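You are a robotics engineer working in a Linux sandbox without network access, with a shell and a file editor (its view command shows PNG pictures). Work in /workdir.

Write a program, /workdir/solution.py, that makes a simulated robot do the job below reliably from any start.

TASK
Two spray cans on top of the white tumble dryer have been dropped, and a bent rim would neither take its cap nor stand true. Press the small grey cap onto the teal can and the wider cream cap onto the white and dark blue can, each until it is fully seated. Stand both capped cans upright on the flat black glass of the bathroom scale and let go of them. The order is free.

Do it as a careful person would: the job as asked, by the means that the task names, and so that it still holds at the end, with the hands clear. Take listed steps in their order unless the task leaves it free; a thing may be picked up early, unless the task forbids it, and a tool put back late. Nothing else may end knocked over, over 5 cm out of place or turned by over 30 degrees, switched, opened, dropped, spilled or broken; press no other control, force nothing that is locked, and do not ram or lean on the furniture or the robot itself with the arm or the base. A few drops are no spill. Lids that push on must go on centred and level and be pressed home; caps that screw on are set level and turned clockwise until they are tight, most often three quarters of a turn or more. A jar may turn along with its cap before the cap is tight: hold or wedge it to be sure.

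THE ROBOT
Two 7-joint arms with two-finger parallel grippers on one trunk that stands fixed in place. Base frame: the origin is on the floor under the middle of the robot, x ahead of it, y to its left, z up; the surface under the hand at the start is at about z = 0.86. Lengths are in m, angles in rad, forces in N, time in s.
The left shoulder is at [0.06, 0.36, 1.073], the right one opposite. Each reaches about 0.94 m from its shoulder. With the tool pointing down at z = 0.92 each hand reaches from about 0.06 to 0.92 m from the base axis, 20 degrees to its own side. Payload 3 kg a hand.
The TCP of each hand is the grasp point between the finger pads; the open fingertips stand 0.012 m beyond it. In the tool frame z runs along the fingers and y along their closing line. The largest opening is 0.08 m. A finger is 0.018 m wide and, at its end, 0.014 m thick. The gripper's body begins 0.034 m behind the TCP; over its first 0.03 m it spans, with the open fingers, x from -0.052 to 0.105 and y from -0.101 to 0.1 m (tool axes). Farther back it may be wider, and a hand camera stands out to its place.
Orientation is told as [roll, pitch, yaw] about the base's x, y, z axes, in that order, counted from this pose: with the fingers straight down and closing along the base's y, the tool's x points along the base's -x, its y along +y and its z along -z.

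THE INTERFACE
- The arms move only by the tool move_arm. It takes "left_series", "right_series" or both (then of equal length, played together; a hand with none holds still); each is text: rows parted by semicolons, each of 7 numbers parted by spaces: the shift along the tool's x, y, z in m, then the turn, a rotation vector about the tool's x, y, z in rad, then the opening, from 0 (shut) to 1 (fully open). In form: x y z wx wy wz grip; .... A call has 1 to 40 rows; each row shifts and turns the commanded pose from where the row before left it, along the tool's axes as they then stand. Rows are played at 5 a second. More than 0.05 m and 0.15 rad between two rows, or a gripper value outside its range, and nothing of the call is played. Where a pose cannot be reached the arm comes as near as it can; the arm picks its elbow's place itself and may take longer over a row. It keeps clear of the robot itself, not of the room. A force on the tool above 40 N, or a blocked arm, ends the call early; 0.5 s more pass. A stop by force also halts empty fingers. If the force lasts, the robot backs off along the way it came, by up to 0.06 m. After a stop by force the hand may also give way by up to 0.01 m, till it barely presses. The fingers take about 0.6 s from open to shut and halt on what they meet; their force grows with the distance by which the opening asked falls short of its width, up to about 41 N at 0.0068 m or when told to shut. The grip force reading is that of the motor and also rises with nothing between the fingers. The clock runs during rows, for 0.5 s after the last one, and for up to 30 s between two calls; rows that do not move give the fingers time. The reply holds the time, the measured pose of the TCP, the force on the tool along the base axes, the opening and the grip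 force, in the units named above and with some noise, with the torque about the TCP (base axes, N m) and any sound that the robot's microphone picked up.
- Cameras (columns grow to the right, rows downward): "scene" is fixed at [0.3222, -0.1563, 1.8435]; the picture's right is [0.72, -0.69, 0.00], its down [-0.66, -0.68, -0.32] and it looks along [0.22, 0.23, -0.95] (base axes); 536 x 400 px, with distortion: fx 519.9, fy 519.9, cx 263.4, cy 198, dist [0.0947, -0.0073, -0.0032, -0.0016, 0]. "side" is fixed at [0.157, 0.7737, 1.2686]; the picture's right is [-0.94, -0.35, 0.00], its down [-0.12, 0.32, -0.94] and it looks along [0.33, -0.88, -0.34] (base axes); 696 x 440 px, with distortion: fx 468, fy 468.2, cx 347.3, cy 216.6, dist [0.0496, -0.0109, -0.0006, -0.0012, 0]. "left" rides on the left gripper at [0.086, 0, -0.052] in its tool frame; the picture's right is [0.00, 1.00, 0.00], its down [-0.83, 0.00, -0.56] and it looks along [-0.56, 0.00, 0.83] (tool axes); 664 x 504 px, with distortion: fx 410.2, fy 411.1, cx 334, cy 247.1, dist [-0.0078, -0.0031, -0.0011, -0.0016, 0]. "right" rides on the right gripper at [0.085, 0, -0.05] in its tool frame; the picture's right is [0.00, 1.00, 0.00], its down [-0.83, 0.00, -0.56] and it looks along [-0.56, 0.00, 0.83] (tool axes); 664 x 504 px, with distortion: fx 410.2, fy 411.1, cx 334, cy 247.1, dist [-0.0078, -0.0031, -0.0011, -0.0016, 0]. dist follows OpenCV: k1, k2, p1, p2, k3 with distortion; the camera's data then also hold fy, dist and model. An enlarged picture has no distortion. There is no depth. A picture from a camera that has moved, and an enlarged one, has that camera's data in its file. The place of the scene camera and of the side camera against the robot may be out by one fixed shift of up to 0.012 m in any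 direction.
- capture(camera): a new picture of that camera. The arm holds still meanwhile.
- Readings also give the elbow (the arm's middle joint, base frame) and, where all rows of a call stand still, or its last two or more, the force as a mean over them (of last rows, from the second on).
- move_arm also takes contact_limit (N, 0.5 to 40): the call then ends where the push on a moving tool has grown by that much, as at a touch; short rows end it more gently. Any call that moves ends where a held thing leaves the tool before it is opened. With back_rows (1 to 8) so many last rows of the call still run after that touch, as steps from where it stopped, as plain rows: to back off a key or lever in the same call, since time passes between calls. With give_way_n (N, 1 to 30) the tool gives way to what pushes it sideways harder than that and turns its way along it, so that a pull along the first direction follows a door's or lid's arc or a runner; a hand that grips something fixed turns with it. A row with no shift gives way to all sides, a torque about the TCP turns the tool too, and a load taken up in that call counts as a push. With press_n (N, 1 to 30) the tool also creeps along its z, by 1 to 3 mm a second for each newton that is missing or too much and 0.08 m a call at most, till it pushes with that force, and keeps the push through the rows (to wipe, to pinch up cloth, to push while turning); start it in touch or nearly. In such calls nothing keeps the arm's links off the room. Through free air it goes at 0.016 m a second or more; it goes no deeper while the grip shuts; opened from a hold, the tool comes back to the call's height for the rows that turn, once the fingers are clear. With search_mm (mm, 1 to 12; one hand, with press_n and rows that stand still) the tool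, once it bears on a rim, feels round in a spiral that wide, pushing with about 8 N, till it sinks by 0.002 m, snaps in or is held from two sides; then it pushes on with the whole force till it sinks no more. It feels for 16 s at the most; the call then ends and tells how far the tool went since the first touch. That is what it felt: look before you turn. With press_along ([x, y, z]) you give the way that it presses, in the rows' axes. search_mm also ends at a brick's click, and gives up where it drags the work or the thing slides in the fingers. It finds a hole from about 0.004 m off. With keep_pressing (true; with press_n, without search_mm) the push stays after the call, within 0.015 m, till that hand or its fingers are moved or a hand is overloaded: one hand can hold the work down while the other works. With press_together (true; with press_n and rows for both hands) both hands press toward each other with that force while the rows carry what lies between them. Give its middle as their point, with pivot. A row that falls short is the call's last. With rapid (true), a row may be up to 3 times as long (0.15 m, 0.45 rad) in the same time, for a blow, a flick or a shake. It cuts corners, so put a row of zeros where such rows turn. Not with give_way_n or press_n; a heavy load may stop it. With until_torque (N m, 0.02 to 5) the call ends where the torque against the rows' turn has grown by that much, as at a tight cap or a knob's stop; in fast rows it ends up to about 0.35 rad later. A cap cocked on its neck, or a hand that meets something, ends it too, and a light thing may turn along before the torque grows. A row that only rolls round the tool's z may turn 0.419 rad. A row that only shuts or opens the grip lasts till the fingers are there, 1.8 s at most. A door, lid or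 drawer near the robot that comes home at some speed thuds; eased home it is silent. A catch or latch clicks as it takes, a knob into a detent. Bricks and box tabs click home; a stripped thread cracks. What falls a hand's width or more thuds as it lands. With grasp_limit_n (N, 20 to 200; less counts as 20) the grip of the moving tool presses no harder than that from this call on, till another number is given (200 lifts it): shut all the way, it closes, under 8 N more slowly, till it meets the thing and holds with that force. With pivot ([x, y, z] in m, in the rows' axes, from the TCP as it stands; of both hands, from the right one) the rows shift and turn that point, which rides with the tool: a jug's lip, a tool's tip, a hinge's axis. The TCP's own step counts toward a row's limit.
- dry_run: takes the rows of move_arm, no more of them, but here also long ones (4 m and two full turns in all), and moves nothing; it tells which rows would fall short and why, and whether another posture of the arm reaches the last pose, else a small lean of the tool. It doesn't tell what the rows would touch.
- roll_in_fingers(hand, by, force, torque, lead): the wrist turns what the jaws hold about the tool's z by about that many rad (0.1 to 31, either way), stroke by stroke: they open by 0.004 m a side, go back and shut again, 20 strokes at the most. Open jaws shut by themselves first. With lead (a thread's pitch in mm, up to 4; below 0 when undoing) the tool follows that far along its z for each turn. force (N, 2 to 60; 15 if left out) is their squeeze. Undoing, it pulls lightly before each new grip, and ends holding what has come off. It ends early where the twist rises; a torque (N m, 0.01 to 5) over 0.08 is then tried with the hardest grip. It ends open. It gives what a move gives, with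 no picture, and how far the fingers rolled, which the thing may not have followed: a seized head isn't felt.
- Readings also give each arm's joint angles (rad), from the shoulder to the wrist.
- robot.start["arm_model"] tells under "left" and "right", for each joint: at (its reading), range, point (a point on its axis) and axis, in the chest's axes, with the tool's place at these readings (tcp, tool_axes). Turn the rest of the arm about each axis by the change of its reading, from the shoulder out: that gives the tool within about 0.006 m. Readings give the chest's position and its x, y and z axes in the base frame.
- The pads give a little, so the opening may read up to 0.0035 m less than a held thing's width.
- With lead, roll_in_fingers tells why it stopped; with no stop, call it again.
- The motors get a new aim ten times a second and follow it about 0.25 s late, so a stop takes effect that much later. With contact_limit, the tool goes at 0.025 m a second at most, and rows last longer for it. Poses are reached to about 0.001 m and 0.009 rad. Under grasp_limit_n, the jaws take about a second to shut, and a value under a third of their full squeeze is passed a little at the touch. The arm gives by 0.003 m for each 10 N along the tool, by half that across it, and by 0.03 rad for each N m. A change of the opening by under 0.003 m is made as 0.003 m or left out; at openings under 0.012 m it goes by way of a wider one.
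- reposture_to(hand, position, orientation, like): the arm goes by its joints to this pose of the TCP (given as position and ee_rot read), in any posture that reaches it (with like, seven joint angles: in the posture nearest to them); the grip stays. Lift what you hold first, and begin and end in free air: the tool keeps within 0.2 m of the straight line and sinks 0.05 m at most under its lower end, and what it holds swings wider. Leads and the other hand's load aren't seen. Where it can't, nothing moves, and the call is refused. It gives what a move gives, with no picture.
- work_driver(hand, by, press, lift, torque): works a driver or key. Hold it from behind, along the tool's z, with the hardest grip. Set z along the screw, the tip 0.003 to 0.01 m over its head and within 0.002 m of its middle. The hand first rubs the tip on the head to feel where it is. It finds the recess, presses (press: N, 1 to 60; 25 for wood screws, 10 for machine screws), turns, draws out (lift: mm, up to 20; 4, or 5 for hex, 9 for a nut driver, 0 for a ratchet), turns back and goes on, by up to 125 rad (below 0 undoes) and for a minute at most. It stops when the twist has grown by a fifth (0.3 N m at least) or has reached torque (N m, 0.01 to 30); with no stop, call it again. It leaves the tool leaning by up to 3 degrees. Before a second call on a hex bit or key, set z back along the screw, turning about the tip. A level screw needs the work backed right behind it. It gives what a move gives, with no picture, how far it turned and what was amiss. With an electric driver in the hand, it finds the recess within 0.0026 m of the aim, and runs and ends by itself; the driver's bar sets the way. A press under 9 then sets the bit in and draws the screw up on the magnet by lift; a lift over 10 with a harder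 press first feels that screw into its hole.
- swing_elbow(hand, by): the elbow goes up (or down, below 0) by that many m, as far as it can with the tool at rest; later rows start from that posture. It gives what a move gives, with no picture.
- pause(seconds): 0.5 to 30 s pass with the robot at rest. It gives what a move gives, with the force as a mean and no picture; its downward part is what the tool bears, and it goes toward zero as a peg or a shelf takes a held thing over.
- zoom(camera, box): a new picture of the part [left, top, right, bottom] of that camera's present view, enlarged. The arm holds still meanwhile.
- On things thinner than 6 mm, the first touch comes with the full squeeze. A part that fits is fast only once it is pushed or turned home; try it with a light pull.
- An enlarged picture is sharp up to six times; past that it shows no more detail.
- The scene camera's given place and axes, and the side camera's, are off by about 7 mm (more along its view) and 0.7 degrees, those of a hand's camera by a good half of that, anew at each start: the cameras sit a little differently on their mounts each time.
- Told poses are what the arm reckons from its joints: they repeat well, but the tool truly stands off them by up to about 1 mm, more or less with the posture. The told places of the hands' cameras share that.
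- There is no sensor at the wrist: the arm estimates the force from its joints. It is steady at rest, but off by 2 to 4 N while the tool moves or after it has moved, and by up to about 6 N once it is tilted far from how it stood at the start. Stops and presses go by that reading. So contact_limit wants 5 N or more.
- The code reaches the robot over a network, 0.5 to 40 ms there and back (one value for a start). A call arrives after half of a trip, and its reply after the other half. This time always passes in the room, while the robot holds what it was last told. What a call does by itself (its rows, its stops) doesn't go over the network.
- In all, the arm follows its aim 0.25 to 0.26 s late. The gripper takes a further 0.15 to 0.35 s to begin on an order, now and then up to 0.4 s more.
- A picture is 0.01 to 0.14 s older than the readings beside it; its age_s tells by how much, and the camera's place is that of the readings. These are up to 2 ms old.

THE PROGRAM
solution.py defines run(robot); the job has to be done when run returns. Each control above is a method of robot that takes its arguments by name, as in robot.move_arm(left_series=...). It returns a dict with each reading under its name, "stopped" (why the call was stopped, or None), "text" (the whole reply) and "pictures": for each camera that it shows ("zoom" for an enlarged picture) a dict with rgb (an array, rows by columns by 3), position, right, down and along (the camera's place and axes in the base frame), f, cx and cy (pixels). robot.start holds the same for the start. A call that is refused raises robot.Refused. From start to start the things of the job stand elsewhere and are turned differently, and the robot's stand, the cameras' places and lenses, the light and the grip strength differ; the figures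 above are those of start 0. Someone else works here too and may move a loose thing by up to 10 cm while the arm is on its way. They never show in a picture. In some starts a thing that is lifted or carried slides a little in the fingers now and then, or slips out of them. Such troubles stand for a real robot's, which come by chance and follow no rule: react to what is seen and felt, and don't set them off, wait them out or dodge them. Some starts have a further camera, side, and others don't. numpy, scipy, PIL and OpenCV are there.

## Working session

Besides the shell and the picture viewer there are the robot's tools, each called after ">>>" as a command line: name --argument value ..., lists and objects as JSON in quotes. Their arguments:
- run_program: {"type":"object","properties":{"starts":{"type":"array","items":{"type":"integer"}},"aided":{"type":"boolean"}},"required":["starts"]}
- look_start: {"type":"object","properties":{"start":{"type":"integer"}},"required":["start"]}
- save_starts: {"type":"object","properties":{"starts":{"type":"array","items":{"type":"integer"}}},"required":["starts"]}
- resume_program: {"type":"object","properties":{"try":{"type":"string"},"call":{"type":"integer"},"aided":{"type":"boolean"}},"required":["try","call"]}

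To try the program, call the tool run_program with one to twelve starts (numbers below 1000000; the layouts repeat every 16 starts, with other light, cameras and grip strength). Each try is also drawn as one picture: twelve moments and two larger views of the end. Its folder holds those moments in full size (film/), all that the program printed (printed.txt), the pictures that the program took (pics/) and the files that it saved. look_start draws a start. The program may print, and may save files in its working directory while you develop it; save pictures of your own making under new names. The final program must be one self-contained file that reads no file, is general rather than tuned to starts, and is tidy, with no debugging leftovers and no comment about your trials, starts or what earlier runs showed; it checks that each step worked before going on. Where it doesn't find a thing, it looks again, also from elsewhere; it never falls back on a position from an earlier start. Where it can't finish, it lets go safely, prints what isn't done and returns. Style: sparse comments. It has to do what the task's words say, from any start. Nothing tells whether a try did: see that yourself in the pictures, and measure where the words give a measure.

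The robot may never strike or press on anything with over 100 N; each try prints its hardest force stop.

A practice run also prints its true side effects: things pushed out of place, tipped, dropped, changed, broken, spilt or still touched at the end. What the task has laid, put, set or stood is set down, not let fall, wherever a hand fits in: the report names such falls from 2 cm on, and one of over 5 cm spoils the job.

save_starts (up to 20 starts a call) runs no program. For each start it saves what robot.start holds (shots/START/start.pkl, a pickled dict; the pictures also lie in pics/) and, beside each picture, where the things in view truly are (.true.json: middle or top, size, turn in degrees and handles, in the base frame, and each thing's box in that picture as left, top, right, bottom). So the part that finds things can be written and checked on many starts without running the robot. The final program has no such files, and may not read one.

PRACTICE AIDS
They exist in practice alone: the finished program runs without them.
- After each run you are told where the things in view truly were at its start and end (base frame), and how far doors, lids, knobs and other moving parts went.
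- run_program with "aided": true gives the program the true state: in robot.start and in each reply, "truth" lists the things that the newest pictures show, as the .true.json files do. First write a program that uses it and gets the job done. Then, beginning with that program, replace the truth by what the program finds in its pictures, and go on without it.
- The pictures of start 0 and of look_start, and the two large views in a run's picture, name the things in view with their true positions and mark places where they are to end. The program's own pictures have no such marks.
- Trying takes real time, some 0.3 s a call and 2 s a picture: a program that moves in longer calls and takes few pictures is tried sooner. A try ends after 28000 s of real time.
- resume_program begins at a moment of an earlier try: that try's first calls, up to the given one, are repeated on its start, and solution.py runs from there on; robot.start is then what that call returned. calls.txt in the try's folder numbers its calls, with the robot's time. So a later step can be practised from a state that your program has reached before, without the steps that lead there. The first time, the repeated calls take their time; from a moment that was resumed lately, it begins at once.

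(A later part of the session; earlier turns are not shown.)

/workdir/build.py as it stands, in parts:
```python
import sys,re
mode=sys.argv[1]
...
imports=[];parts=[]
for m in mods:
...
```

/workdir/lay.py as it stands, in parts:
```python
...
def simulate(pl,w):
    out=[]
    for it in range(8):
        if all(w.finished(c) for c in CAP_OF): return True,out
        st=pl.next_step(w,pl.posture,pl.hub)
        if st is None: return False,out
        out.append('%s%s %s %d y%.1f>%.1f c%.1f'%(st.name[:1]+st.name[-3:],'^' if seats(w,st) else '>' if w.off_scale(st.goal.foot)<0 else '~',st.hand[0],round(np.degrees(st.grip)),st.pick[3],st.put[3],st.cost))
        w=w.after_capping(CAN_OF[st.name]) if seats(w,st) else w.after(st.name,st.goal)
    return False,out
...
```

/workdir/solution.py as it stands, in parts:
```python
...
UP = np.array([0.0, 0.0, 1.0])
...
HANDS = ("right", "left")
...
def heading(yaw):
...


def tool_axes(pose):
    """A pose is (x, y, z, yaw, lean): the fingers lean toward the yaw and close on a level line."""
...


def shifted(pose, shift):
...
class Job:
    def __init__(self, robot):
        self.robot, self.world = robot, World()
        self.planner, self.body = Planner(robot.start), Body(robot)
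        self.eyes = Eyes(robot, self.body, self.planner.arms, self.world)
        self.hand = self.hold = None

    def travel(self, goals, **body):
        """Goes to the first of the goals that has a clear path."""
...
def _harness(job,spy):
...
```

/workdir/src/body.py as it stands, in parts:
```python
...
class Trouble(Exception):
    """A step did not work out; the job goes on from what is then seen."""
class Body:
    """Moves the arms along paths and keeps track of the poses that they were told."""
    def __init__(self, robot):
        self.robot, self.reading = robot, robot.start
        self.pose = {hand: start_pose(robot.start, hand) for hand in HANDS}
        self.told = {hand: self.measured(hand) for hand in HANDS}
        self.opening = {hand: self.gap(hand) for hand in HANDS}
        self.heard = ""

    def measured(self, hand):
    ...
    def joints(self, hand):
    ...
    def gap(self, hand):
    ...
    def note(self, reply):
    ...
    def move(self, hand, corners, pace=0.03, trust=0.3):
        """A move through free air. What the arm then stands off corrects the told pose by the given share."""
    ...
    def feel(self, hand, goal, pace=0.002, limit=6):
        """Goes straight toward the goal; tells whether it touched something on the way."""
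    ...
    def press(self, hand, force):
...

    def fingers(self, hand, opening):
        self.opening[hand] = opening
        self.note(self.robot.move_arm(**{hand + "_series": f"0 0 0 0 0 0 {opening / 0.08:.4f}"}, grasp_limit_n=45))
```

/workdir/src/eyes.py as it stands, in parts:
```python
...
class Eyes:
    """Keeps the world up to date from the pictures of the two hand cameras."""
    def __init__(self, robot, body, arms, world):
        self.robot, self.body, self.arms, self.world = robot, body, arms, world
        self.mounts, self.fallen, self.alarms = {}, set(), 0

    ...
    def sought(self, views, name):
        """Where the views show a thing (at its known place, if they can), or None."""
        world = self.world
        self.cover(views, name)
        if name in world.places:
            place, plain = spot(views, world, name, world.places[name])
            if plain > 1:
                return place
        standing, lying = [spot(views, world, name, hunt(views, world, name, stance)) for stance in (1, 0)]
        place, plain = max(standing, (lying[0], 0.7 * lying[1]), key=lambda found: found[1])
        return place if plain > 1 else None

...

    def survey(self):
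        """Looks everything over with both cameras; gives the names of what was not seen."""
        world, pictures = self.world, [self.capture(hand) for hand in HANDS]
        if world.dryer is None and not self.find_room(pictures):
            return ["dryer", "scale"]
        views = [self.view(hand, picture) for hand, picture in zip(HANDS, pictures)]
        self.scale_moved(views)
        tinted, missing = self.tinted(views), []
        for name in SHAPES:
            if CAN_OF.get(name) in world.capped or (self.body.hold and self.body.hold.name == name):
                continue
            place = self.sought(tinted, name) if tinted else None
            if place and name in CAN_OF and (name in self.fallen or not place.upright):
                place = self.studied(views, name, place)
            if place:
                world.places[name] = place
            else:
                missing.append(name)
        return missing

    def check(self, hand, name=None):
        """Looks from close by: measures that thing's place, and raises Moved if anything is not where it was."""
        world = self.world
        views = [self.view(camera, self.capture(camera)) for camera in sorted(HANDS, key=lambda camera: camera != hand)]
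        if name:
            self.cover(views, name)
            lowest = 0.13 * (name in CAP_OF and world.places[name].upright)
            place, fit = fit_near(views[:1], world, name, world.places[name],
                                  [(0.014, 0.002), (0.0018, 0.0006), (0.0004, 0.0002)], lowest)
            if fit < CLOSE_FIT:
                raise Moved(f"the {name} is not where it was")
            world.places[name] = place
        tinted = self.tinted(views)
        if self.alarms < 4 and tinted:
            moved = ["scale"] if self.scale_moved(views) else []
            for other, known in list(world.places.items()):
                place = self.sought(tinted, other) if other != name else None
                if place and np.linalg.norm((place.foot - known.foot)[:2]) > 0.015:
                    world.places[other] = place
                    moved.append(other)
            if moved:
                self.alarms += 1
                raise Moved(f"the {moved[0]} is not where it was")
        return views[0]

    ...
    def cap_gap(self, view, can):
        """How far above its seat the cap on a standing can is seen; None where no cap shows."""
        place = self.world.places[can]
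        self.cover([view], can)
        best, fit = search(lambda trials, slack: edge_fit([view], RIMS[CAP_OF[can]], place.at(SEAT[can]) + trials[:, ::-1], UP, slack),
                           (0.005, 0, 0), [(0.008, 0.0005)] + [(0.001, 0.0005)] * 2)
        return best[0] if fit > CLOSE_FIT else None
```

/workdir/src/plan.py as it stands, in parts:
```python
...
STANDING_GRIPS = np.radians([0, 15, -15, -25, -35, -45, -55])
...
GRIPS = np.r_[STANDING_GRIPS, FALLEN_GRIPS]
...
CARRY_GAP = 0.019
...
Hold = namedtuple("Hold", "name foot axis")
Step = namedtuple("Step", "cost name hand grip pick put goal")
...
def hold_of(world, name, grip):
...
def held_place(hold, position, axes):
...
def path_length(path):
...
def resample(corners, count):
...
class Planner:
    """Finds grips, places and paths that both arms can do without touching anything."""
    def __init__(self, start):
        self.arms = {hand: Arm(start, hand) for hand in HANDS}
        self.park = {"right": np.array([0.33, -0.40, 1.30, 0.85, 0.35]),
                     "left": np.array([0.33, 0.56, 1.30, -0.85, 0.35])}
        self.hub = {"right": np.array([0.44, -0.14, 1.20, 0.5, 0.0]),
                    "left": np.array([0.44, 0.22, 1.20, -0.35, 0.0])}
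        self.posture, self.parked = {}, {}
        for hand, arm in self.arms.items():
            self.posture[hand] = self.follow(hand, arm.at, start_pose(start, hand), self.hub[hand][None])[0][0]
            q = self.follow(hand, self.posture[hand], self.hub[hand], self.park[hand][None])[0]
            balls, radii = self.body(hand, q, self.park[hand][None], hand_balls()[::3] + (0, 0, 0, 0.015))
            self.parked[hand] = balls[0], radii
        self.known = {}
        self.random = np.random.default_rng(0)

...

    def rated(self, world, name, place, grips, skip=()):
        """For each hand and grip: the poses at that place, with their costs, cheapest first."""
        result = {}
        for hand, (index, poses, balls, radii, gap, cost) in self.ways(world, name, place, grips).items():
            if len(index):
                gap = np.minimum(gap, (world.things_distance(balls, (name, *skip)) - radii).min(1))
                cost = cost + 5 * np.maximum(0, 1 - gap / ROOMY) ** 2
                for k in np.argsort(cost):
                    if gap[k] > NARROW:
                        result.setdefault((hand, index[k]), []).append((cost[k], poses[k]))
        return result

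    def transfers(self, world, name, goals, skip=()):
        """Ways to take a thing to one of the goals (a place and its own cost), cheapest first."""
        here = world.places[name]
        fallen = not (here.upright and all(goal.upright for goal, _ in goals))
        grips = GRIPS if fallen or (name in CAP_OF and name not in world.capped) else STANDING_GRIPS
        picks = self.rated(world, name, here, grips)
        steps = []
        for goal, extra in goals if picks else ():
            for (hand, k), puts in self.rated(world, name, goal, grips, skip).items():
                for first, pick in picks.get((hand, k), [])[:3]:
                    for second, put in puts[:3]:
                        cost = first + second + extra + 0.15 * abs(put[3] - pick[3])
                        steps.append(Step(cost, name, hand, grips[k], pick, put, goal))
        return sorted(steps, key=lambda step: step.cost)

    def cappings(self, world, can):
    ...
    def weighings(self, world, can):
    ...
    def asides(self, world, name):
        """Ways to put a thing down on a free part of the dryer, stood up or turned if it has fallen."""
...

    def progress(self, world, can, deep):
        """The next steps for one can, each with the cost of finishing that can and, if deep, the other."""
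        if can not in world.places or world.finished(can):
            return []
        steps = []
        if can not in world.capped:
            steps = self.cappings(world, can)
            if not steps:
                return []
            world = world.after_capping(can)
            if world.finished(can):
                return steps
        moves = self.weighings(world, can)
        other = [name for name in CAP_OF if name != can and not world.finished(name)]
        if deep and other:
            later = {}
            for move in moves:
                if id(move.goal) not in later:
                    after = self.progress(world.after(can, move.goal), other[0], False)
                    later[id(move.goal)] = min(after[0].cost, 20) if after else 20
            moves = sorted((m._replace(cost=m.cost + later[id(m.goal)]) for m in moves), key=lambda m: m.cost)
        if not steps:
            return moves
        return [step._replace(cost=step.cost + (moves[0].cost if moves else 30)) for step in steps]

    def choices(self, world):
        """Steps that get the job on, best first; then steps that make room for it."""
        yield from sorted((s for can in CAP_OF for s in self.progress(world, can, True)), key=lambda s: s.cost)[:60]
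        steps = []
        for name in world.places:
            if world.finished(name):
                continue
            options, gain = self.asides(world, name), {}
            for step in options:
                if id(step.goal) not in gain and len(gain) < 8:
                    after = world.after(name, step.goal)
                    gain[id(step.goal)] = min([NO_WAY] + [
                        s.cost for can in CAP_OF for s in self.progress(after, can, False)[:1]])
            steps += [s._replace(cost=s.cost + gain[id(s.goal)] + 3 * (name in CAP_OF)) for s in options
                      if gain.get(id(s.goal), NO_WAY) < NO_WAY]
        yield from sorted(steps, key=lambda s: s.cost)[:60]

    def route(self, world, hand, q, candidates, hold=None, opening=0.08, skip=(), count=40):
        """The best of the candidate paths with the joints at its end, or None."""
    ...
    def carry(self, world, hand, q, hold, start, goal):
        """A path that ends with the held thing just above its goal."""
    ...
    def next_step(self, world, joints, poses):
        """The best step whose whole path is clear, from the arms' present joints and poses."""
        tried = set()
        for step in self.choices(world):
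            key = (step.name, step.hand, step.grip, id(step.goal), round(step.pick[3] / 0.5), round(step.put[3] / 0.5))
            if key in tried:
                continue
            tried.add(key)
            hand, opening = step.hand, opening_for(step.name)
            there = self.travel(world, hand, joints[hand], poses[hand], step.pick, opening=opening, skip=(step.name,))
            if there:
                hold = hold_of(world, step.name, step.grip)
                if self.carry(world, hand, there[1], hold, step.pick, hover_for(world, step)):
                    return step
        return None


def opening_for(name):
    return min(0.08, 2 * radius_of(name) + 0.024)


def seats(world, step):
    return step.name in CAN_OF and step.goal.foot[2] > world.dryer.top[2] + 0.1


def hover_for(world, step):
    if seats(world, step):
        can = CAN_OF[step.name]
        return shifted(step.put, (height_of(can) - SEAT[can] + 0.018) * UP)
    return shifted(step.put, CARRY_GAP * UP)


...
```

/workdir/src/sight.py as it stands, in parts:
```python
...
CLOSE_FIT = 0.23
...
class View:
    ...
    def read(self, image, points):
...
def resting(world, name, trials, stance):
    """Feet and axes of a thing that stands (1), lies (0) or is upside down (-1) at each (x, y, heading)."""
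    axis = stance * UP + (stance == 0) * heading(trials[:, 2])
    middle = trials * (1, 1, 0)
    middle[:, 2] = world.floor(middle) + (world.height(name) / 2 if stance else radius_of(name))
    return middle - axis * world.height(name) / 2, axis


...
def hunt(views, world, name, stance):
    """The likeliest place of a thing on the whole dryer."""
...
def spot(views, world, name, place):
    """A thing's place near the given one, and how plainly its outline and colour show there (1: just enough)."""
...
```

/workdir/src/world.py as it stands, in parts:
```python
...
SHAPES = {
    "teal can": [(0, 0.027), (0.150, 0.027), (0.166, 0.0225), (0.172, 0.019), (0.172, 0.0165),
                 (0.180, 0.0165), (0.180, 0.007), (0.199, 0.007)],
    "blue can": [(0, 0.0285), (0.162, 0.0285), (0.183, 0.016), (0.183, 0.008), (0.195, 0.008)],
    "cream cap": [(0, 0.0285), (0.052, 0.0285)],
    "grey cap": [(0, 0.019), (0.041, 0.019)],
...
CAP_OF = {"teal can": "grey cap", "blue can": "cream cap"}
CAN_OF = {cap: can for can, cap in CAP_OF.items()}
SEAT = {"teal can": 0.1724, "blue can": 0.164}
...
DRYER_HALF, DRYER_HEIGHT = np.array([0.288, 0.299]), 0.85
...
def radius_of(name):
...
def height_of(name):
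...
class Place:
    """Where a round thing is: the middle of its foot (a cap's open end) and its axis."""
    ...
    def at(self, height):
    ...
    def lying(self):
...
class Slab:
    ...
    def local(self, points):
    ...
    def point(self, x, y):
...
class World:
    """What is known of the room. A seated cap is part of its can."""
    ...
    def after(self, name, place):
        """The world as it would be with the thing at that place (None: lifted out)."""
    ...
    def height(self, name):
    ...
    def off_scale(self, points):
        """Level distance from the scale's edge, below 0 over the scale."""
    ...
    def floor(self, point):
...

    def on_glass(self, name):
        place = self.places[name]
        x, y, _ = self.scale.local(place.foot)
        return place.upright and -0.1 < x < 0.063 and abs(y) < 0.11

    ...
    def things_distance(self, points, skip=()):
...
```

```bash
cd /workdir && cp -r src src_v1 && python - <<'EOF'
import re
def sub(path,a,b,n=1):
    s=open(path).read(); assert s.count(a)>=1,(path,a); s=s.replace(a,b) if n==0 else s.replace(a,b,n); open(path,'w').write(s)
W='src/world.py'
sub(W,'''    def on_glass(self, name):''','''    def base(self, name, points):
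        """The height at which a thing would rest at these points; a cap may rest loose on its can."""
        can = self.places.get(CAN_OF.get(name))
        if can is None or not can.upright:
            return self.floor(points)
        perched = np.linalg.norm((points - can.foot)[..., :2], axis=-1) < 0.012
        return np.where(perched, can.foot[2] + SEAT[CAN_OF[name]] + 0.002, self.floor(points))

    def under(self, name, place):
        """The can that a cap at that place is on, as a tuple of one name or none."""
        return (CAN_OF[name],) if name in CAN_OF and place.foot[2] > self.dryer.top[2] + 0.1 else ()

    def bears(self, name, foot):
        """Whether a thing can stand there, clear of the scale's and the dryer's edges."""
        margin = radius_of(name) + 0.01
        return abs(self.off_scale(foot)) > margin and (np.abs(self.dryer.local(foot)[:2]) < DRYER_HALF - margin).all()

    def on_glass(self, name):''')
P='src/plan.py'
sub(P,'''        self.known = {}
''','''        self.known, self.failed = {}, []
''')
sub(P,'def rated(self, world, name, place, grips, skip=()):','def rated(self, world, name, place, grips):')
sub(P,'(world.things_distance(balls, (name, *skip)) - radii)','(world.things_distance(balls, (name, *world.under(name, place))) - radii)')
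s=open(P).read()
a=s.index('    def transfers(self'); b=s.index('    def progress(self')
s=s[:a]+'''    def shunned(self, name, hand, pose):
        """The cost of a pose that is like one of a step that failed."""
        return sum(0.6 for step in self.failed for other in (step.pick, step.put)
                   if (step.name, step.hand) == (name, hand) and (np.abs(pose - other) < (0.03, 0.03, 0.03, 0.4, 0.2)).all())

    def transfers(self, world, name, goals):
        """Ways to take a thing to one of the goals (a place and its own cost), cheapest first."""
        here = world.places[name]
        fallen = not (here.upright and all(goal.upright for goal, _ in goals))
        grips = GRIPS if fallen or (name in CAP_OF and name not in world.capped) else STANDING_GRIPS
        picks = self.rated(world, name, here, grips)
        steps = []
        for goal, extra in goals if picks else ():
            for (hand, k), puts in self.rated(world, name, goal, grips).items():
                for first, pick in picks.get((hand, k), [])[:3]:
                    for second, put in puts[:3]:
                        cost = first + second + extra + 0.15 * abs(put[3] - pick[3])
                        steps.append(Step(cost, name, hand, grips[k], pick, put, goal))
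        return sorted(steps, key=lambda step: step.cost)

    def free(self, world, name, place):
        middle = place.at(np.linspace(0, world.height(name), 5)[:, None])
        return world.things_distance(middle, (name,)).min() - radius_of(name)

    def goals(self, world, name, here):
        """Where the job wants a thing: a cap on its can, a capped can on the glass."""
        if name in CAN_OF:
            can = world.places.get(CAN_OF[name])
            return [(Place(can.at(SEAT[CAN_OF[name]])), 0)] if can and can.upright else []
        places = [Place(world.scale.point(x, y)) for x in (-0.075, -0.02, 0.035) for y in (-0.08, 0, 0.08)]
        return [(place, 1.5 * np.linalg.norm(place.foot - here.foot)) for place in places
                if name in world.capped and self.free(world, name, place) > 0.04]

    def spots(self, world, name, here):
        """Free places on the dryer for a thing, stood up or turned if it has fallen."""
        goals = []
        for x in (-0.19, -0.1, -0.01, 0.08):
            for y in (-0.21, -0.12, -0.03, 0.08, 0.2):
                foot = world.dryer.point(x, y)
                places = [Place(foot)] if here.axis[2] > -0.5 else []
                if not here.upright and name in CAN_OF:
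                    places += [Place(foot + radius_of(name) * UP - heading(a) * height_of(name) / 2, heading(a))
                               for a in np.pi + np.array([0.6, -0.5, -1.6, 1.7, np.pi])]
                if world.off_scale(foot) > 0.06:
                    goals += [(p, np.linalg.norm(foot - here.foot) + 20 * max(0, 0.1 - self.free(world, name, p))
                               + 1.5 * p.lying) for p in places if self.free(world, name, p) > 0.04]
        return goals

    def deliveries(self, world, name):
        return self.transfers(world, name, self.goals(world, name, world.places[name])) if name in world.places else []

'''+s[b:]
s=s.replace('steps = self.cappings(world, can)','steps = self.deliveries(world, CAP_OF[can])').replace('moves = self.weighings(world, can)','moves = self.deliveries(world, can)')
s=s.replace('options, gain = self.asides(world, name), {}','options, gain = self.transfers(world, name, self.spots(world, name, world.places[name])), {}')
s=s.replace('''                for k in np.argsort(cost):
''','''                cost += [self.shunned(name, hand, pose) for pose in poses]
                for k in np.argsort(cost):
''')
a=s.index('            hand, opening = step.hand, opening_for(step.name)'); b=s.index('def opening_for')
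s=s[:a]+'''            name, hand, perch = step.name, step.hand, world.under(step.name, world.places[step.name])
            there = self.travel(world, hand, joints[hand], poses[hand], step.pick,
                                opening=opening_for(name), skip=(name, *perch))
            if there and (perch or self.carry(world, hand, there[1], hold_of(world, name, step.grip),
                                              step.pick, hover_for(world, step))):
                return step
        return None

    def onward(self, world, step, hold, q, pose, aside):
        """A new end for a step whose thing is in the hand: its goal as things now stand, or else a free place."""
        name, here = step.name, held_place(hold, pose[:3], tool_axes(pose))
        grip = step.hand, np.argmin(np.abs(GRIPS - step.grip))
        for goals in ([] if aside else self.goals(world, name, here), self.spots(world, name, here)):
            options = [step._replace(cost=cost + extra, put=put, goal=goal) for goal, extra in goals
                       for cost, put in self.rated(world, name, goal, GRIPS).get(grip, [])[:5]]
            for option in sorted(options, key=lambda option: option.cost)[:25]:
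                if self.carry(world, step.hand, q, hold, pose, hover_for(world, option)):
                    return option
        return None


'''+s[b:]
s=s.replace('''def seats(world, step):
    return step.name in CAN_OF and step.goal.foot[2] > world.dryer.top[2] + 0.1


''','').replace('    if seats(world, step):','    if world.under(step.name, step.goal):')
open(P,'w').write(s)
sub('lay.py','seats(w,st)','w.under(st.name,st.goal)',0)
B='src/body.py'
sub(B,'''        self.heard = ""
''','''        self.hand = self.hold = None
        self.heard = ""
''')
sub(B,'''    def fingers(self, hand, opening):''','''    def wait(self, seconds):
        self.note(self.robot.pause(seconds=seconds))

    def fingers(self, hand, opening):''')
S='src/sight.py'
sub(S,'middle[:, 2] = world.floor(middle) + (','middle[:, 2] = world.base(name, middle) + (')
E='src/eyes.py'
sub(E,'raise Moved(f"the {name} is not where it was")','self.doubted.add(name)\n                raise Trouble(f"the {name} is not where it was")')
sub(E,'raise Moved(f"the {moved[0]} is not where it was")','raise Trouble(f"the {moved[0]} has moved")')
sub(E,'and raises Moved if anything','and raises Trouble if anything')
sub(E,'self.fallen','self.doubted',0)
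sub(E,'''            world.places[name] = place
        tinted = self.tinted(views)
        if self.alarms''','''            world.places[name] = place
            self.doubted.discard(name)
        tinted = self.tinted(views)
        if self.alarms''')
sub(E,'''        standing, lying = [spot(views, world, name, hunt(views, world, name, stance)) for stance in (1, 0)]
        place, plain = max(standing, (lying[0], 0.7 * lying[1]), key=lambda found: found[1])
''','''        guesses = [hunt(views, world, name, stance) for stance in (1, 0)]
        if name in self.doubted and CAN_OF.get(name) in world.places:
            guesses.append(world.places[CAN_OF[name]])
        place, plain = max((spot(views, world, name, guess) for guess in guesses),
                           key=lambda found: found[1] * (0.7 if found[0].lying else 1))
''')
sub(E,'''    def survey(self):
        """Looks everything over with both cameras; gives the names of what was not seen."""''','''    def survey(self, names):
        """Looks for these things with both cameras; gives the names of those that were not seen."""''')
sub(E,'return ["dryer", "scale"]','return names')
sub(E,'''        for name in SHAPES:
            if CAN_OF.get(name) in world.capped or (self.body.hold and self.body.hold.name == name):
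                continue
''','''        for name in names:
''')
EOF
cat > src/job.py <<'EOF'
from body import *
from eyes import *

CAMERA = np.array([0.086, 0, -0.052])
CAMERA_SLANT = 0.594
LOOKOUTS = [("right", (0.42, -0.1, 1.28, 0.3, -0.1)), ("left", (0.42, 0.3, 1.28, -0.3, -0.1)),
            ("right", (0.45, -0.25, 1.25, 1.4, 0)), ("left", (0.55, 0.45, 1.25, -1.5, 0.1))]
# Where a cap that lands on its can's collar is tried next: (way round, distance).
SEARCH = [(0, 0)] + [(k * np.pi / 3 + 150 * reach, reach) for reach in (0.0018, 0.0035) for k in range(6)]


def viewpoint(pose, target, below, most):
    """The pose, moved along its heading till the hand's camera has the target that far below its middle."""
    ahead, offset = heading(pose[3]), target - pose[:3] - tool_axes(pose) @ CAMERA
    shift = offset @ ahead + offset[2] * np.tan(np.clip(CAMERA_SLANT + pose[4] + below, -1.1, 1.1))
    return shifted(pose, np.clip(shift, -most, most) * ahead)


def pose_for(hold, goal, near):
    """The pose close to the given one that brings the held thing to the goal."""
    ahead = heading(near[3])
    lean = np.arctan2(-hold.axis[0], -hold.axis[2]) - np.arctan2(goal.axis @ ahead, goal.axis[2])
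    pose = np.r_[0, 0, 0, near[3], (lean + np.pi) % (2 * np.pi) - np.pi]
    return shifted(pose, goal.foot - tool_axes(pose) @ hold.foot)


class Job:
    """Caps both cans and stands them on the scale, with one hand at work at a time."""

    def __init__(self, robot):
        self.robot, self.world = robot, World()
        self.planner, self.body = Planner(robot.start), Body(robot)
        self.eyes = Eyes(robot, self.body, self.planner.arms, self.world)
        self.step, self.setbacks, self.pressed = None, 0, set()

    def way(self, goals, **outline):
        """The corners of a clear path to the first of the goals that has one, or None."""
        body, planner = self.body, self.planner
        state = self.world, body.hand, body.joints(body.hand)
        for goal in goals:
            if body.hold:
                way = planner.carry(*state, body.hold, body.pose[body.hand], goal)
            else:
                way = planner.travel(*state, body.pose[body.hand], goal, **outline)
            if way:
                return way[0]
        return None

    def travel(self, goals, **outline):
        way = self.way(goals, **outline)
        if way is None:
            raise Trouble("no clear path")
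        self.body.move(self.body.hand, way[1:], 0.025 if self.body.hold else 0.035)

    def clear(self, corners, **outline):
        body = self.body
        path = [body.pose[body.hand], *corners]
        return self.planner.route(self.world, body.hand, body.joints(body.hand), [path], count=12, **outline)

    def rise(self, height, pace=0.015):
        self.body.move(self.body.hand, [shifted(self.body.pose[self.body.hand], height * UP)], pace, trust=1)

    def park(self):
        body, hand = self.body, self.body.hand
        if hand:
            pose, park = body.pose[hand], self.planner.park[hand]
            way = self.way([park])
            if way is None:
                way = [pose, shifted(pose, max(0, DRYER_HEIGHT + 0.28 - pose[2]) * UP), self.planner.hub[hand], park]
            body.move(hand, way[1:], 0.025 if body.hold else 0.035)
            body.hand = hand if body.hold else None

    def look_over(self):
        """With both arms parked, finds everything afresh; what does not show is sought from elsewhere."""
        world, body = self.world, self.body
        missing = self.eyes.survey([name for name in SHAPES if CAN_OF.get(name) not in world.capped
                                    and not (body.hold and body.hold.name == name)])
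        for hand, pose in LOOKOUTS:
            if missing:
                body.move(hand, [np.array(pose)])
                missing = self.eyes.survey(missing)
                body.move(hand, [self.planner.park[hand]])
        for name in self.eyes.doubted.intersection(missing):
            world.places.pop(name, None)

    def begin(self):
        for hand in HANDS:
            pose, park = self.body.pose[hand], self.planner.park[hand]
            self.body.opening[hand] = 0.08
            self.body.move(hand, [np.r_[min(pose[0], 0.42), pose[1], max(pose[2], 1.22), pose[3:]], park], 0.04)

    def holds(self, name):
        width = 2 * radius_of(CAP_OF[name] if name in self.world.capped else name)
        return -0.009 < self.body.gap(self.body.hand) - width < 0.003

    def held(self):
        return held_place(self.body.hold, *self.body.measured(self.body.hand))

    def take(self, step):
        world, body, hand, name = self.world, self.body, step.hand, step.name
        hold, opening = hold_of(world, name, step.grip), opening_for(name)
        hover = shifted(step.pick, 0.06 * UP)
        high = shifted(step.pick, max(0, DRYER_HEIGHT + 0.235 - step.pick[2]) * UP)
        body.opening[hand] = 0.08
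        if min(high[2], body.pose[hand][2]) > hover[2] + 0.05:
            self.travel([high, shifted(high, -0.04 * UP), hover], opening=opening)
            self.eyes.check(hand)
        self.travel([viewpoint(hover, step.pick[:3], 0.1, 0.03), hover], opening=opening)
        self.eyes.check(hand, name)
        place, pick = world.places[name], step.pick.copy()
        if place.lying:
            pick[3] += (np.arctan2(place.axis[1], place.axis[0]) - pick[3] + np.pi / 2) % np.pi - np.pi / 2
        pick = pose_for(hold, place, pick)
        if not self.clear([shifted(pick, 0.05 * UP), pick], opening=opening, skip=(name, *world.under(name, place))):
            raise Trouble(f"no room to take the {name}")
        body.opening[hand] = opening
        body.move(hand, [shifted(pick, 0.05 * UP), shifted(pick, 0.036 * UP)], 0.015)
        self.eyes.doubted.add(name)
        if body.feel(hand, pick, 0.005, 8):
            raise Trouble(f"touched something on the way down to the {name}")
        body.fingers(hand, 0)
        if not self.holds(name):
            raise Trouble(f"the fingers missed the {name}")
        self.eyes.doubted.discard(name)
        position, axes = body.measured(hand)
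        body.hold = Hold(name, (place.foot - position) @ axes * (1, 0, 1), hold.axis)
        del world.places[name]
        if not world.under(name, place):
            self.rise(CARRY_GAP, 0.005)

    def let_go(self):
        body = self.body
        body.fingers(body.hand, opening_for(body.hold.name))
        body.hold = None
        self.rise(0.055)

    def set_down(self):
        world, body, hand, name = self.world, self.body, self.body.hand, self.body.hold.name
        place = self.held()
        lowest = min(place.foot[2], place.at(world.height(name))[2]) - place.lying * radius_of(name)
        drop = lowest - world.floor(place.foot)
        touched = drop > 0.025 and body.feel(hand, shifted(body.pose[hand], (0.02 - drop) * UP), 0.005)
        if not touched and not body.feel(hand, shifted(body.pose[hand], -0.055 * UP), 0.0015, 5):
            raise Trouble(f"the {name} did not come to rest")
        world.places[name] = self.held()
        self.let_go()

    def slid(self):
        """Looks whether the held thing has slid in the fingers, and if so follows it; gives how far it sank."""
        body, before = self.body, self.held()
        hold = self.eyes.held()
        if hold and np.abs(hold.foot - body.hold.foot) @ np.abs(hold.axis) > 0.003:
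            body.hold = hold
        return before.foot[2] - self.held().foot[2]

    def shift(self, step):
        """Carries the held thing to its goal, a can in short stages just above the tops, and sets it down."""
        world, body, hand, name = self.world, self.body, step.hand, step.name
        sunk = self.slid()
        way = self.way([shifted(pose_for(body.hold, step.goal, step.put), CARRY_GAP * UP)])
        if way is None:
            raise Trouble(f"no clear path with the {name}")
        if name in CAP_OF:
            lift = 0
            for stage in np.array_split(resample(way, 60), int(path_length(way).sum() / 0.07) + 1):
                if sunk + lift > 0.006 and self.may_stand():
                    raise Trouble(f"the {name} slid in the fingers")
                body.move(hand, stage + (0, 0, lift, 0, 0), 0.014)
                lift += self.slid()
        else:
            body.move(hand, way[1:], 0.025)
            self.slid()
        self.eyes.check(hand)
        self.set_down()
        self.eyes.check(hand, name)

    def may_stand(self):
        name, place = self.body.hold.name, self.held()
        return place.axis[2] > 0.99 and place.foot[2] < DRYER_HEIGHT + 0.07 and self.world.bears(name, place.foot)

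    def approach(self, step, can):
        """Measures the can and the held cap in one picture, and brings the cap just above the nozzle."""
        world, body, hand = self.world, self.body, step.hand
        hover = hover_for(world, step)
        self.travel([viewpoint(hover, world.places[can].at(SEAT[can]), -0.1, most) for most in (0.1, 0.05, 0)])
        body.hold = self.eyes.held(self.eyes.check(hand, can)) or body.hold
        seat = pose_for(body.hold, Place(world.places[can].at(SEAT[can])), step.put)
        above = shifted(seat, (height_of(can) - SEAT[can] + 0.015) * UP)
        level = np.r_[body.pose[hand][:2], max(above[2], body.pose[hand][2]), above[3:]]
        if not self.clear([level, above, seat], hold=body.hold, skip=(can,)):
            raise Trouble(f"no room over the {can}")
        body.move(hand, [level, above], 0.015)
        body.move(hand, [shifted(seat, 0.018 * UP)], 0.008, trust=0.6)

    def lower(self, step, can):
        """Lowers the cap till it bears on its seat; where it lands on the collar, it is tried a little aside."""
        body, hand, goal = self.body, step.hand, Place(self.world.places[can].at(SEAT[can]))
        for angle, reach in SEARCH:
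            aim = shifted(pose_for(body.hold, goal, step.put), reach * heading(step.put[3] + angle))
            if reach:
                body.move(hand, [np.r_[body.pose[hand][:2], aim[2] + 0.014, aim[3:]], shifted(aim, 0.014 * UP)], 0.005)
            if not body.feel(hand, shifted(aim, -0.004 * UP)) and not body.feel(hand, shifted(aim, -0.02 * UP)):
                self.eyes.doubted.add(can)
                raise Trouble(f"the {step.name} did not meet the {can}")
            if self.held().foot[2] > goal.foot[2] + 0.004:
                self.slid()
            if self.held().foot[2] < goal.foot[2] + 0.004:
                return
        raise Trouble(f"the {step.name} does not go on")

    def cap(self, step):
        world, body, hand, can = self.world, self.body, step.hand, CAN_OF[step.name]
        if np.linalg.norm(self.held().foot - world.places[can].at(SEAT[can])) > 0.015:
            self.approach(step, can)
        body.heard = ""
        self.lower(step, can)
        for force in (14, 22, 30):
            if "snap" not in body.heard:
                body.press(hand, force)
        if "snap" not in body.heard:
            body.feel(hand, shifted(body.pose[hand], -0.008 * UP), 0.0005, 12)
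        snapped, place = "snap" in body.heard, self.held()
        if snapped:
            world.capped.add(can)
        else:
            world.places[step.name] = place
        self.let_go()
        view = self.eyes.check(hand, can)
        if not snapped and can in self.pressed and abs(self.eyes.cap_gap(view, can)) < 0.0025:
            world.capped.add(can)
            del world.places[step.name]
        elif not snapped:
            self.pressed.add(can)
            raise Trouble(f"the {step.name} did not snap home")

    def advance(self):
        """Does the next step; tells whether there was one."""
        world, body, planner = self.world, self.body, self.planner
        if world.dryer is None:
            return False
        if body.hold:
            step = planner.onward(world, self.step, body.hold, body.joints(body.hand), body.pose[body.hand], self.setbacks > 1)
        else:
            step = planner.next_step(world, {hand: body.joints(hand) for hand in HANDS}, body.pose)
        if step is None:
            return False
        if step.hand != body.hand:
            self.park()
        self.step, body.hand = step, step.hand
        if not body.hold:
            self.setbacks = 0
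            self.take(step)
        if world.under(step.name, step.goal):
            self.cap(step)
        else:
            self.shift(step)
        self.step = None
        return True

    def recover(self):
        """Gets the working hand out of whatever went wrong, and looks where everything is."""
        world, body, hand = self.world, self.body, self.body.hand
        body.wait(1)
        if body.hold and not self.holds(body.hold.name):
            name, below = body.hold.name, self.held().foot * (1, 1, 0)
            world.places[name] = Place(below + world.floor(below) * UP)
            self.eyes.doubted.add(name)
            body.hold = None
        if body.hold and body.hold.name in CAP_OF:
            self.slid()
            if not self.may_stand():
                return
            self.set_down()
        if hand and not body.hold and body.opening[hand] == 0 and body.gap(hand) > 0.004:
            body.fingers(hand, min(0.08, body.gap(hand) + 0.02))
        if hand and body.pose[hand][2] < DRYER_HEIGHT + 0.27:
            self.rise(0.05)
        if hand and not body.hold:
            body.opening[hand] = 0.08
        self.park()
        self.look_over()

    def work(self):
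        self.begin()
        looked = False
        for _ in range(40):
            try:
                if not looked:
                    self.recover()
                if not self.advance():
                    if not looked:
                        break
                    looked = False
                    continue
                looked = True
            except (Trouble, self.robot.Refused) as trouble:
                print("Setback:", trouble)
                self.planner.failed += [self.step] if self.step else []
                self.setbacks, looked = self.setbacks + 1, False
        self.finish()

    def finish(self):
        world, body = self.world, self.body
        if body.hold and world.bears(body.hold.name, self.held().foot):
            self.set_down()
        self.park()
        for can, cap in CAP_OF.items():
            if can not in world.capped:
                print(f"Not done: the {cap} is not on the {can}.")
            if can not in world.places or not world.on_glass(can):
                print(f"Not done: the {can} does not stand on the scale.")


def run(robot):
    Job(robot).work()
EOF
python - <<'EOF'
def sub(path,a,b):
    s=open(path).read(); assert a in s,(path,a); open(path,'w').write(s.replace(a,b))
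sub('/workdir/src/eyes.py','''seen; None where no cap shows."""''','''seen; infinite where no cap shows."""''')
sub('/workdir/src/eyes.py','return best[0] if fit > CLOSE_FIT else None','return best[0] if fit > CLOSE_FIT else np.inf')
EOF
cat > src/dev.py <<'EOF'
import pickle as _pk, cv2 as _cv, traceback as _tb, time as _time, builtins as _bi
NAMES={'air freshener bottle':'teal can','air freshener can':'blue can','air freshener cap':'grey cap','lid':'cream cap'}
INV={v:k for k,v in NAMES.items()}
_F=open('trace.txt','w')
def print(*a,file=None,**k):
    if file is None: _bi.print(*[str(x)[:70] for x in a])
    _bi.print(*a,file=_F,flush=True)
class _Spy:
    def __init__(s,robot):
        s.r=robot; s.start=robot.start; s.Refused=robot.Refused; s.last=robot.start; s.log=[]; s.tag=''; s.truth={}; s.f=_F; s.n=0; s.job=None
        s.merge(robot.start)
    def merge(s,rep):
        for t in rep.get('truth') or []: s.truth[t['name']]=t
    def __getattr__(s,name):
        fn=getattr(s.r,name)
        def call(**kw):
            rep=fn(**kw); s.n+=1; s.merge(rep)
            where='/'.join(f.name for f in _tb.extract_stack()[-8:-1] if f.name not in('play','glide','work','run','_run','<module>','advance','<listcomp>','<genexpr>','capture','wrapped','main'))
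            if 'left_position' in rep and name not in('capture','zoom'):
                s.last=rep; h='left' if 'left_series' in kw or kw.get('hand')=='left' else 'right'
                extra=[x[:90] for x in rep['text'].split('\n') if not x.startswith(('left_','right_','chest','time_s','stops so')) and 'joints allow' not in x]
                print(s.n,where,h[0],rep['time_s'],rep[h+'_position'],np.round(rep[h+'_ee_rot'],2).tolist(),'F',rep[h+'_force'],'g',rep[h+'_finger_gap'],rep[h+'_grasp_force'],extra or '',file=s.f)
            for c,p in rep.get('pictures',{}).items():
                j=s.job; p=dict(p); p['png']=_cv.imencode('.png',p.pop('rgb'))[1]
                s.log.append(dict(v=2,n=s.n,cam=kw.get('camera'),kind=c,tag=s.tag or where,pic=p,reading={k:v for k,v in s.last.items() if k.startswith(('left_','right_','time'))},truth={k:dict(v) for k,v in s.truth.items()},now=[t['name'] for t in rep.get('truth') or []],
                    hand=j.body.hand,hold=tuple(j.body.hold) if j.body.hold else None,capped=set(j.world.capped),places={k:(v.foot,v.axis) for k,v in j.world.places.items()},mounts=dict(j.eyes.mounts),doubted=set(j.eyes.doubted),
                    dryer=j.world.dryer and (j.world.dryer.top,j.world.dryer.yaw),scale=j.world.scale and (j.world.scale.top,j.world.scale.yaw)))
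            return rep
        return call
def run(robot):
    spy=_Spy(robot); t=_time.process_time()
    def err(n,place):
        t=spy.truth.get(INV[n]); c=place.at(height_of(n)/2)
        return '%s %s%s'%(n,c.round(3).tolist(),'' if place.upright else place.axis.round(1).tolist())+(' e%s t%d'%((1000*(c-t['centre'])).round(1).tolist(),t['tilt']) if t else '')
    def wrap(o,name,after):
        f=getattr(o,name)
        def wrapped(*a,**k):
            r=f(*a,**k); print('   ',name.upper(),after(r,*a),file=spy.f); return r
        setattr(o,name,wrapped)
    try:
        job=spy.job=Job(spy); w=job.world
        say=lambda st,*a:st and (st.name,st.hand,round(np.degrees(st.grip)),st.pick.round(3).tolist(),st.put.round(3).tolist(),round(st.cost,1))
        wrap(job.planner,'next_step',say); wrap(job.planner,'onward',say)
        wrap(job.eyes,'survey',lambda r,names:('missing',r,w.scale and w.scale.top.round(3).tolist(),[err(n,w.places[n]) for n in names if n not in r]))
        wrap(job.eyes,'check',lambda r,hand,name=None:name and err(name,w.places[name]))
        wrap(job.eyes,'held',lambda r,*a:r and (err(r.name,held_place(r,*job.body.measured(job.body.hand))),'d',(1000*(r.foot-job.body.hold.foot)).round(1).tolist(),'tip',round(float(np.cross(job.body.hold.axis,r.axis)[1]),3)))
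        if '_harness' in globals(): _harness(job,spy)
        job.work()
    finally:
        start={k:v for k,v in robot.start.items() if k!='pictures'}
        _pk.dump(dict(start=start,log=spy.log),open('log.pkl','wb'))
        print('cpu %.0f s'%(_time.process_time()-t),file=spy.f)
EOF
python build.py dev && python -c "import ast;ast.parse(open('solution.py').read())" && OMP_NUM_THREADS=1 python lay.py 0 3 7; df -h /workdir | tail -1; du -sh runs
```

```text
0 OK 4s ccap^ r -35 y1.4>2.4 c4.2 | bcan> r -35 y2.4>2.4 c2.7 | gcap^ r 0 y1.1>1.2 c0.6 | tcan> l 0 y-0.7>-0.7 c0.4
3 OK 2s ccap^ l -35 y-3.8>-3.7 c4.4 | bcan> l -25 y-3.7>-3.4 c2.6 | gcap^ r 0 y1.1>1.0 c1.0 | tcan> l 15 y-0.6>-0.2 c0.8
7 OK 3s ccap^ l 0 y-0.4>-0.4 c1.4 | bcan> l 0 y-0.4>-0.3 c1.3 | gcap^ l 0 y-1.1>-1.1 c0.7 | tcan> l 0 y-0.5>-0.4 c0.5
/dev/vda        252G  2.5G   79G   4% /
918M	runs
```

```bash
cd /workdir && python - <<'EOF'
s=open('src/job.py').read()
a=s.index('        looked = False\n        for _ in range(40):'); b=s.index('        self.finish()')
s=s[:a]+'''        unsure = True
        for _ in range(40):
            try:
                if unsure:
                    self.recover()
                idle = not self.advance()
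                if idle and unsure:
                    break
                unsure = idle
            except (Trouble, self.robot.Refused) as trouble:
                print("Setback:", trouble)
                self.planner.failed += [self.step] if self.step else []
                self.setbacks, unsure = self.setbacks + 1, True
'''+s[b:]
open('src/job.py','w').write(s)
EOF
python build.py dev
```

```text
(no output)
```

>>> run_program --starts '[0]' --aided true

```text
start 0: the program ran to its end; ended at 155 s after 101 calls; force stops 0; side effects: none; picture: runs/014_start0/film.png
truly, at the start (base frame, m): air freshener bottle middle [0.508, -0.017, 0.94], turned 97.0 degrees; bathroom scale pan top [0.526, 0.24, 0.874], turned 90.0 degrees; air freshener can middle [0.761, -0.134, 0.947], turned -110.0 degrees; air freshener nozzle middle [0.508, -0.017, 1.041], slid to -0.0 (shut 0.0, open 0.004); air freshener cap middle [0.42, -0.12, 0.87], turned 90.0 degrees; bathroom scale middle [0.544, 0.24, 0.862], turned 90.0 degrees; laundry tongs middle [0.31, -0.424, 0.875], turned 90.0 degrees; ironing press lid middle [0.672, -0.6, 1.165], turned to 61.7 degrees (shut 0.0, open 62.0); lid middle [0.644, 0.01, 0.876], turned 90.0 degrees; hand wash bottle middle [0.758, -0.073, 1.495], turned -82.0 degrees; linen napkin middle [0.596, -0.596, 0.971], its own corners [[0.711, -0.725, 0.971], [0.72, -0.491, 0.972], [0.498, -0.476, 0.971], [0.488, -0.711, 0.972]], 100% lying open
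truly, at the end (base frame, m): air freshener bottle middle [0.47, 0.162, 0.964], turned 96.0 degrees; bathroom scale pan top [0.526, 0.24, 0.874], turned 90.0 degrees; air freshener can middle [0.579, 0.163, 0.971], turned -112.0 degrees; ironing press lid middle [0.672, -0.6, 1.165], turned to 61.7 degrees (shut 0.0, open 62.0); laundry tongs middle [0.31, -0.424, 0.875], turned 90.0 degrees
truly, parts that move: air freshener nozzle slides from 0 (shut) to 4 (open) mm: -0 at the start, -0 to -0 on the way, -0 at the end; ironing press lid turns from 0 (shut) to 62 (open) degrees: 61.7 at the start, 61.7 to 61.7 on the way, 61.7 at the end; tumble dryer power button slides from 0 (shut) to 2 (open) mm: -0 at the start, -0 to -0 on the way, -0 at the end; tumble dryer program dial turns from 0 (shut) to 315 (open) degrees: -0 at the start, -0 to -0 on the way, -0 at the end; tumble dryer start button slides from 0 (shut) to 2 (open) mm: -0 at the start, -0 to -0 on the way, -0 at the end; tumble dryer water tank slides from 0 (shut) to 200 (open) mm: 0 at the start, 0 to 0 on the way, 0 at the end
```

```bash
cd /workdir && grep -E "^    |cpu|Setback|snap" runs/014_start0/trace.txt | cut -c1-330 | grep -v "CHECK None"
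```

```text
    SURVEY ('missing', [], [0.544, 0.242, 0.874], ['teal can [0.508, -0.018, 0.95] e[-0.3, -0.5, 9.5] t0', 'blue can [0.762, -0.133, 0.948] e[1.0, 1.0, 0.5] t0', 'cream cap [0.643, 0.009, 0.876] e[-1.1, -1.3, 0.0] t0', 'grey cap [0.42, -0.119, 0.87] e[0.1, 1.0, 0.5] t0'])
    NEXT_STEP ('cream cap', 'right', -35, [0.643, 0.009, 0.886, 1.364, -0.611], [0.762, -0.133, 1.05, 2.413, -0.611], np.float64(4.2))
    CHECK cream cap [0.644, 0.01, 0.876] e[0.1, -0.1, 0.0] t0
    CHECK blue can [0.761, -0.134, 0.948] e[-0.2, 0.4, 0.5] t0
    HELD ('cream cap [0.716, -0.092, 1.088] e[-0.1, 0.0, -0.2] t0', 'd', [-1.3, 0.0, 0.3], 'tip', -0.025)
23 cap/press r 51.4 [0.7609, -0.1336, 1.0502] [-0.0, 0.63, 2.41] F [-1.0, -1.1, 22.1] g 0.056 41.3 ['heard: snap']
    CHECK blue can [0.761, -0.134, 0.948] e[0.4, -0.2, 0.5] t0
    NEXT_STEP ('blue can', 'right', -35, [0.761, -0.134, 1.05, 2.411, -0.611], [0.579, 0.162, 1.074, 2.368, -0.611], np.float64(2.7))
    CHECK blue can [0.761, -0.134, 0.948] e[0.2, 0.2, 0.5] t0
    HELD ('blue can [0.761, -0.135, 0.965] e[-0.2, -0.6, -1.2] t0', 'd', [-0.7, 0.0, 1.0], 'tip', 0.0)
    HELD ('blue can [0.733, -0.087, 0.966] e[0.0, -0.4, -0.5] t0', 'd', [-0.6, 0.0, 0.8], 'tip', 0.0)
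    HELD ('blue can [0.702, -0.036, 0.966] e[-0.2, -0.4, 0.2] t0', 'd', [0.0, 0.0, 0.0], 'tip', 0.0)
    HELD ('blue can [0.67, 0.015, 0.965] e[0.1, -0.4, -0.8] t0', 'd', [-0.4, 0.0, 0.6], 'tip', 0.0)
    HELD ('blue can [0.643, 0.06, 0.99] e[-0.2, -0.4, -0.7] t0', 'd', [-0.3, 0.0, 0.4], 'tip', 0.0)
    HELD ('blue can [0.611, 0.111, 0.989] e[0.4, -0.7, -0.8] t0', 'd', [-0.4, 0.0, 0.6], 'tip', 0.0)
    HELD ('blue can [0.579, 0.162, 0.989] e[0.3, -0.6, -0.9] t0', 'd', [-0.3, 0.0, 0.4], 'tip', 0.0)
    CHECK blue can [0.579, 0.163, 0.972] e[0.2, 0.3, 0.5] t0
    NEXT_STEP ('grey cap', 'right', 0, [0.42, -0.119, 0.875, 1.13, 0.0], [0.508, -0.018, 1.047, 1.193, 0.0], np.float64(0.6))
    CHECK grey cap [0.42, -0.12, 0.87] e[0.1, -0.2, 0.5] t0
    CHECK teal can [0.508, -0.017, 0.95] e[-0.1, 0.1, 9.5] t0
    HELD ('grey cap [0.515, 0.002, 1.087] e[-0.3, -0.9, 0.1] t0', 'd', [0.0, 0.0, -0.3], 'tip', -0.0)
71 cap/press r 114.7 [0.5084, -0.016, 1.0475] [-0.0, -0.0, 1.19] F [0.0, -1.1, 12.8] g 0.0371 41.0 ['heard: snap']
    CHECK teal can [0.509, -0.017, 0.95] e[-0.1, 0.5, 9.5] t0
    NEXT_STEP ('teal can', 'left', 0, [0.508, -0.018, 1.047, -0.721, 0.0], [0.469, 0.162, 1.071, -0.731, 0.0], np.float64(0.4))
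    CHECK teal can [0.509, -0.016, 0.95] e[-0.3, 0.7, 9.5] t0
    HELD ('teal can [0.509, -0.015, 0.969] e[-0.5, 1.0, 10.4] t0', 'd', [0.0, 0.0, -1.0], 'tip', -0.0)
    HELD ('teal can [0.496, 0.038, 0.985] e[-0.4, 0.9, 11.1] t1', 'd', [0.0, 0.0, -1.0], 'tip', -0.0)
    HELD ('teal can [0.483, 0.098, 0.994] e[-0.1, 0.4, 10.5] t0', 'd', [0.0, 0.0, -1.0], 'tip', -0.0)
    HELD ('teal can [0.469, 0.162, 0.994] e[-0.5, 0.2, 10.1] t0', 'd', [0.0, 0.0, -1.0], 'tip', -0.0)
    CHECK teal can [0.47, 0.162, 0.974] e[-0.1, 0.2, 9.5] t0
    NEXT_STEP None
    SURVEY ('missing', [], [0.544, 0.242, 0.874], ['teal can [0.47, 0.162, 0.974] e[-0.1, 0.2, 9.5] t0', 'blue can [0.579, 0.163, 0.972] e[0.2, 0.3, 0.5] t0'])
    NEXT_STEP None
cpu 22 s
```

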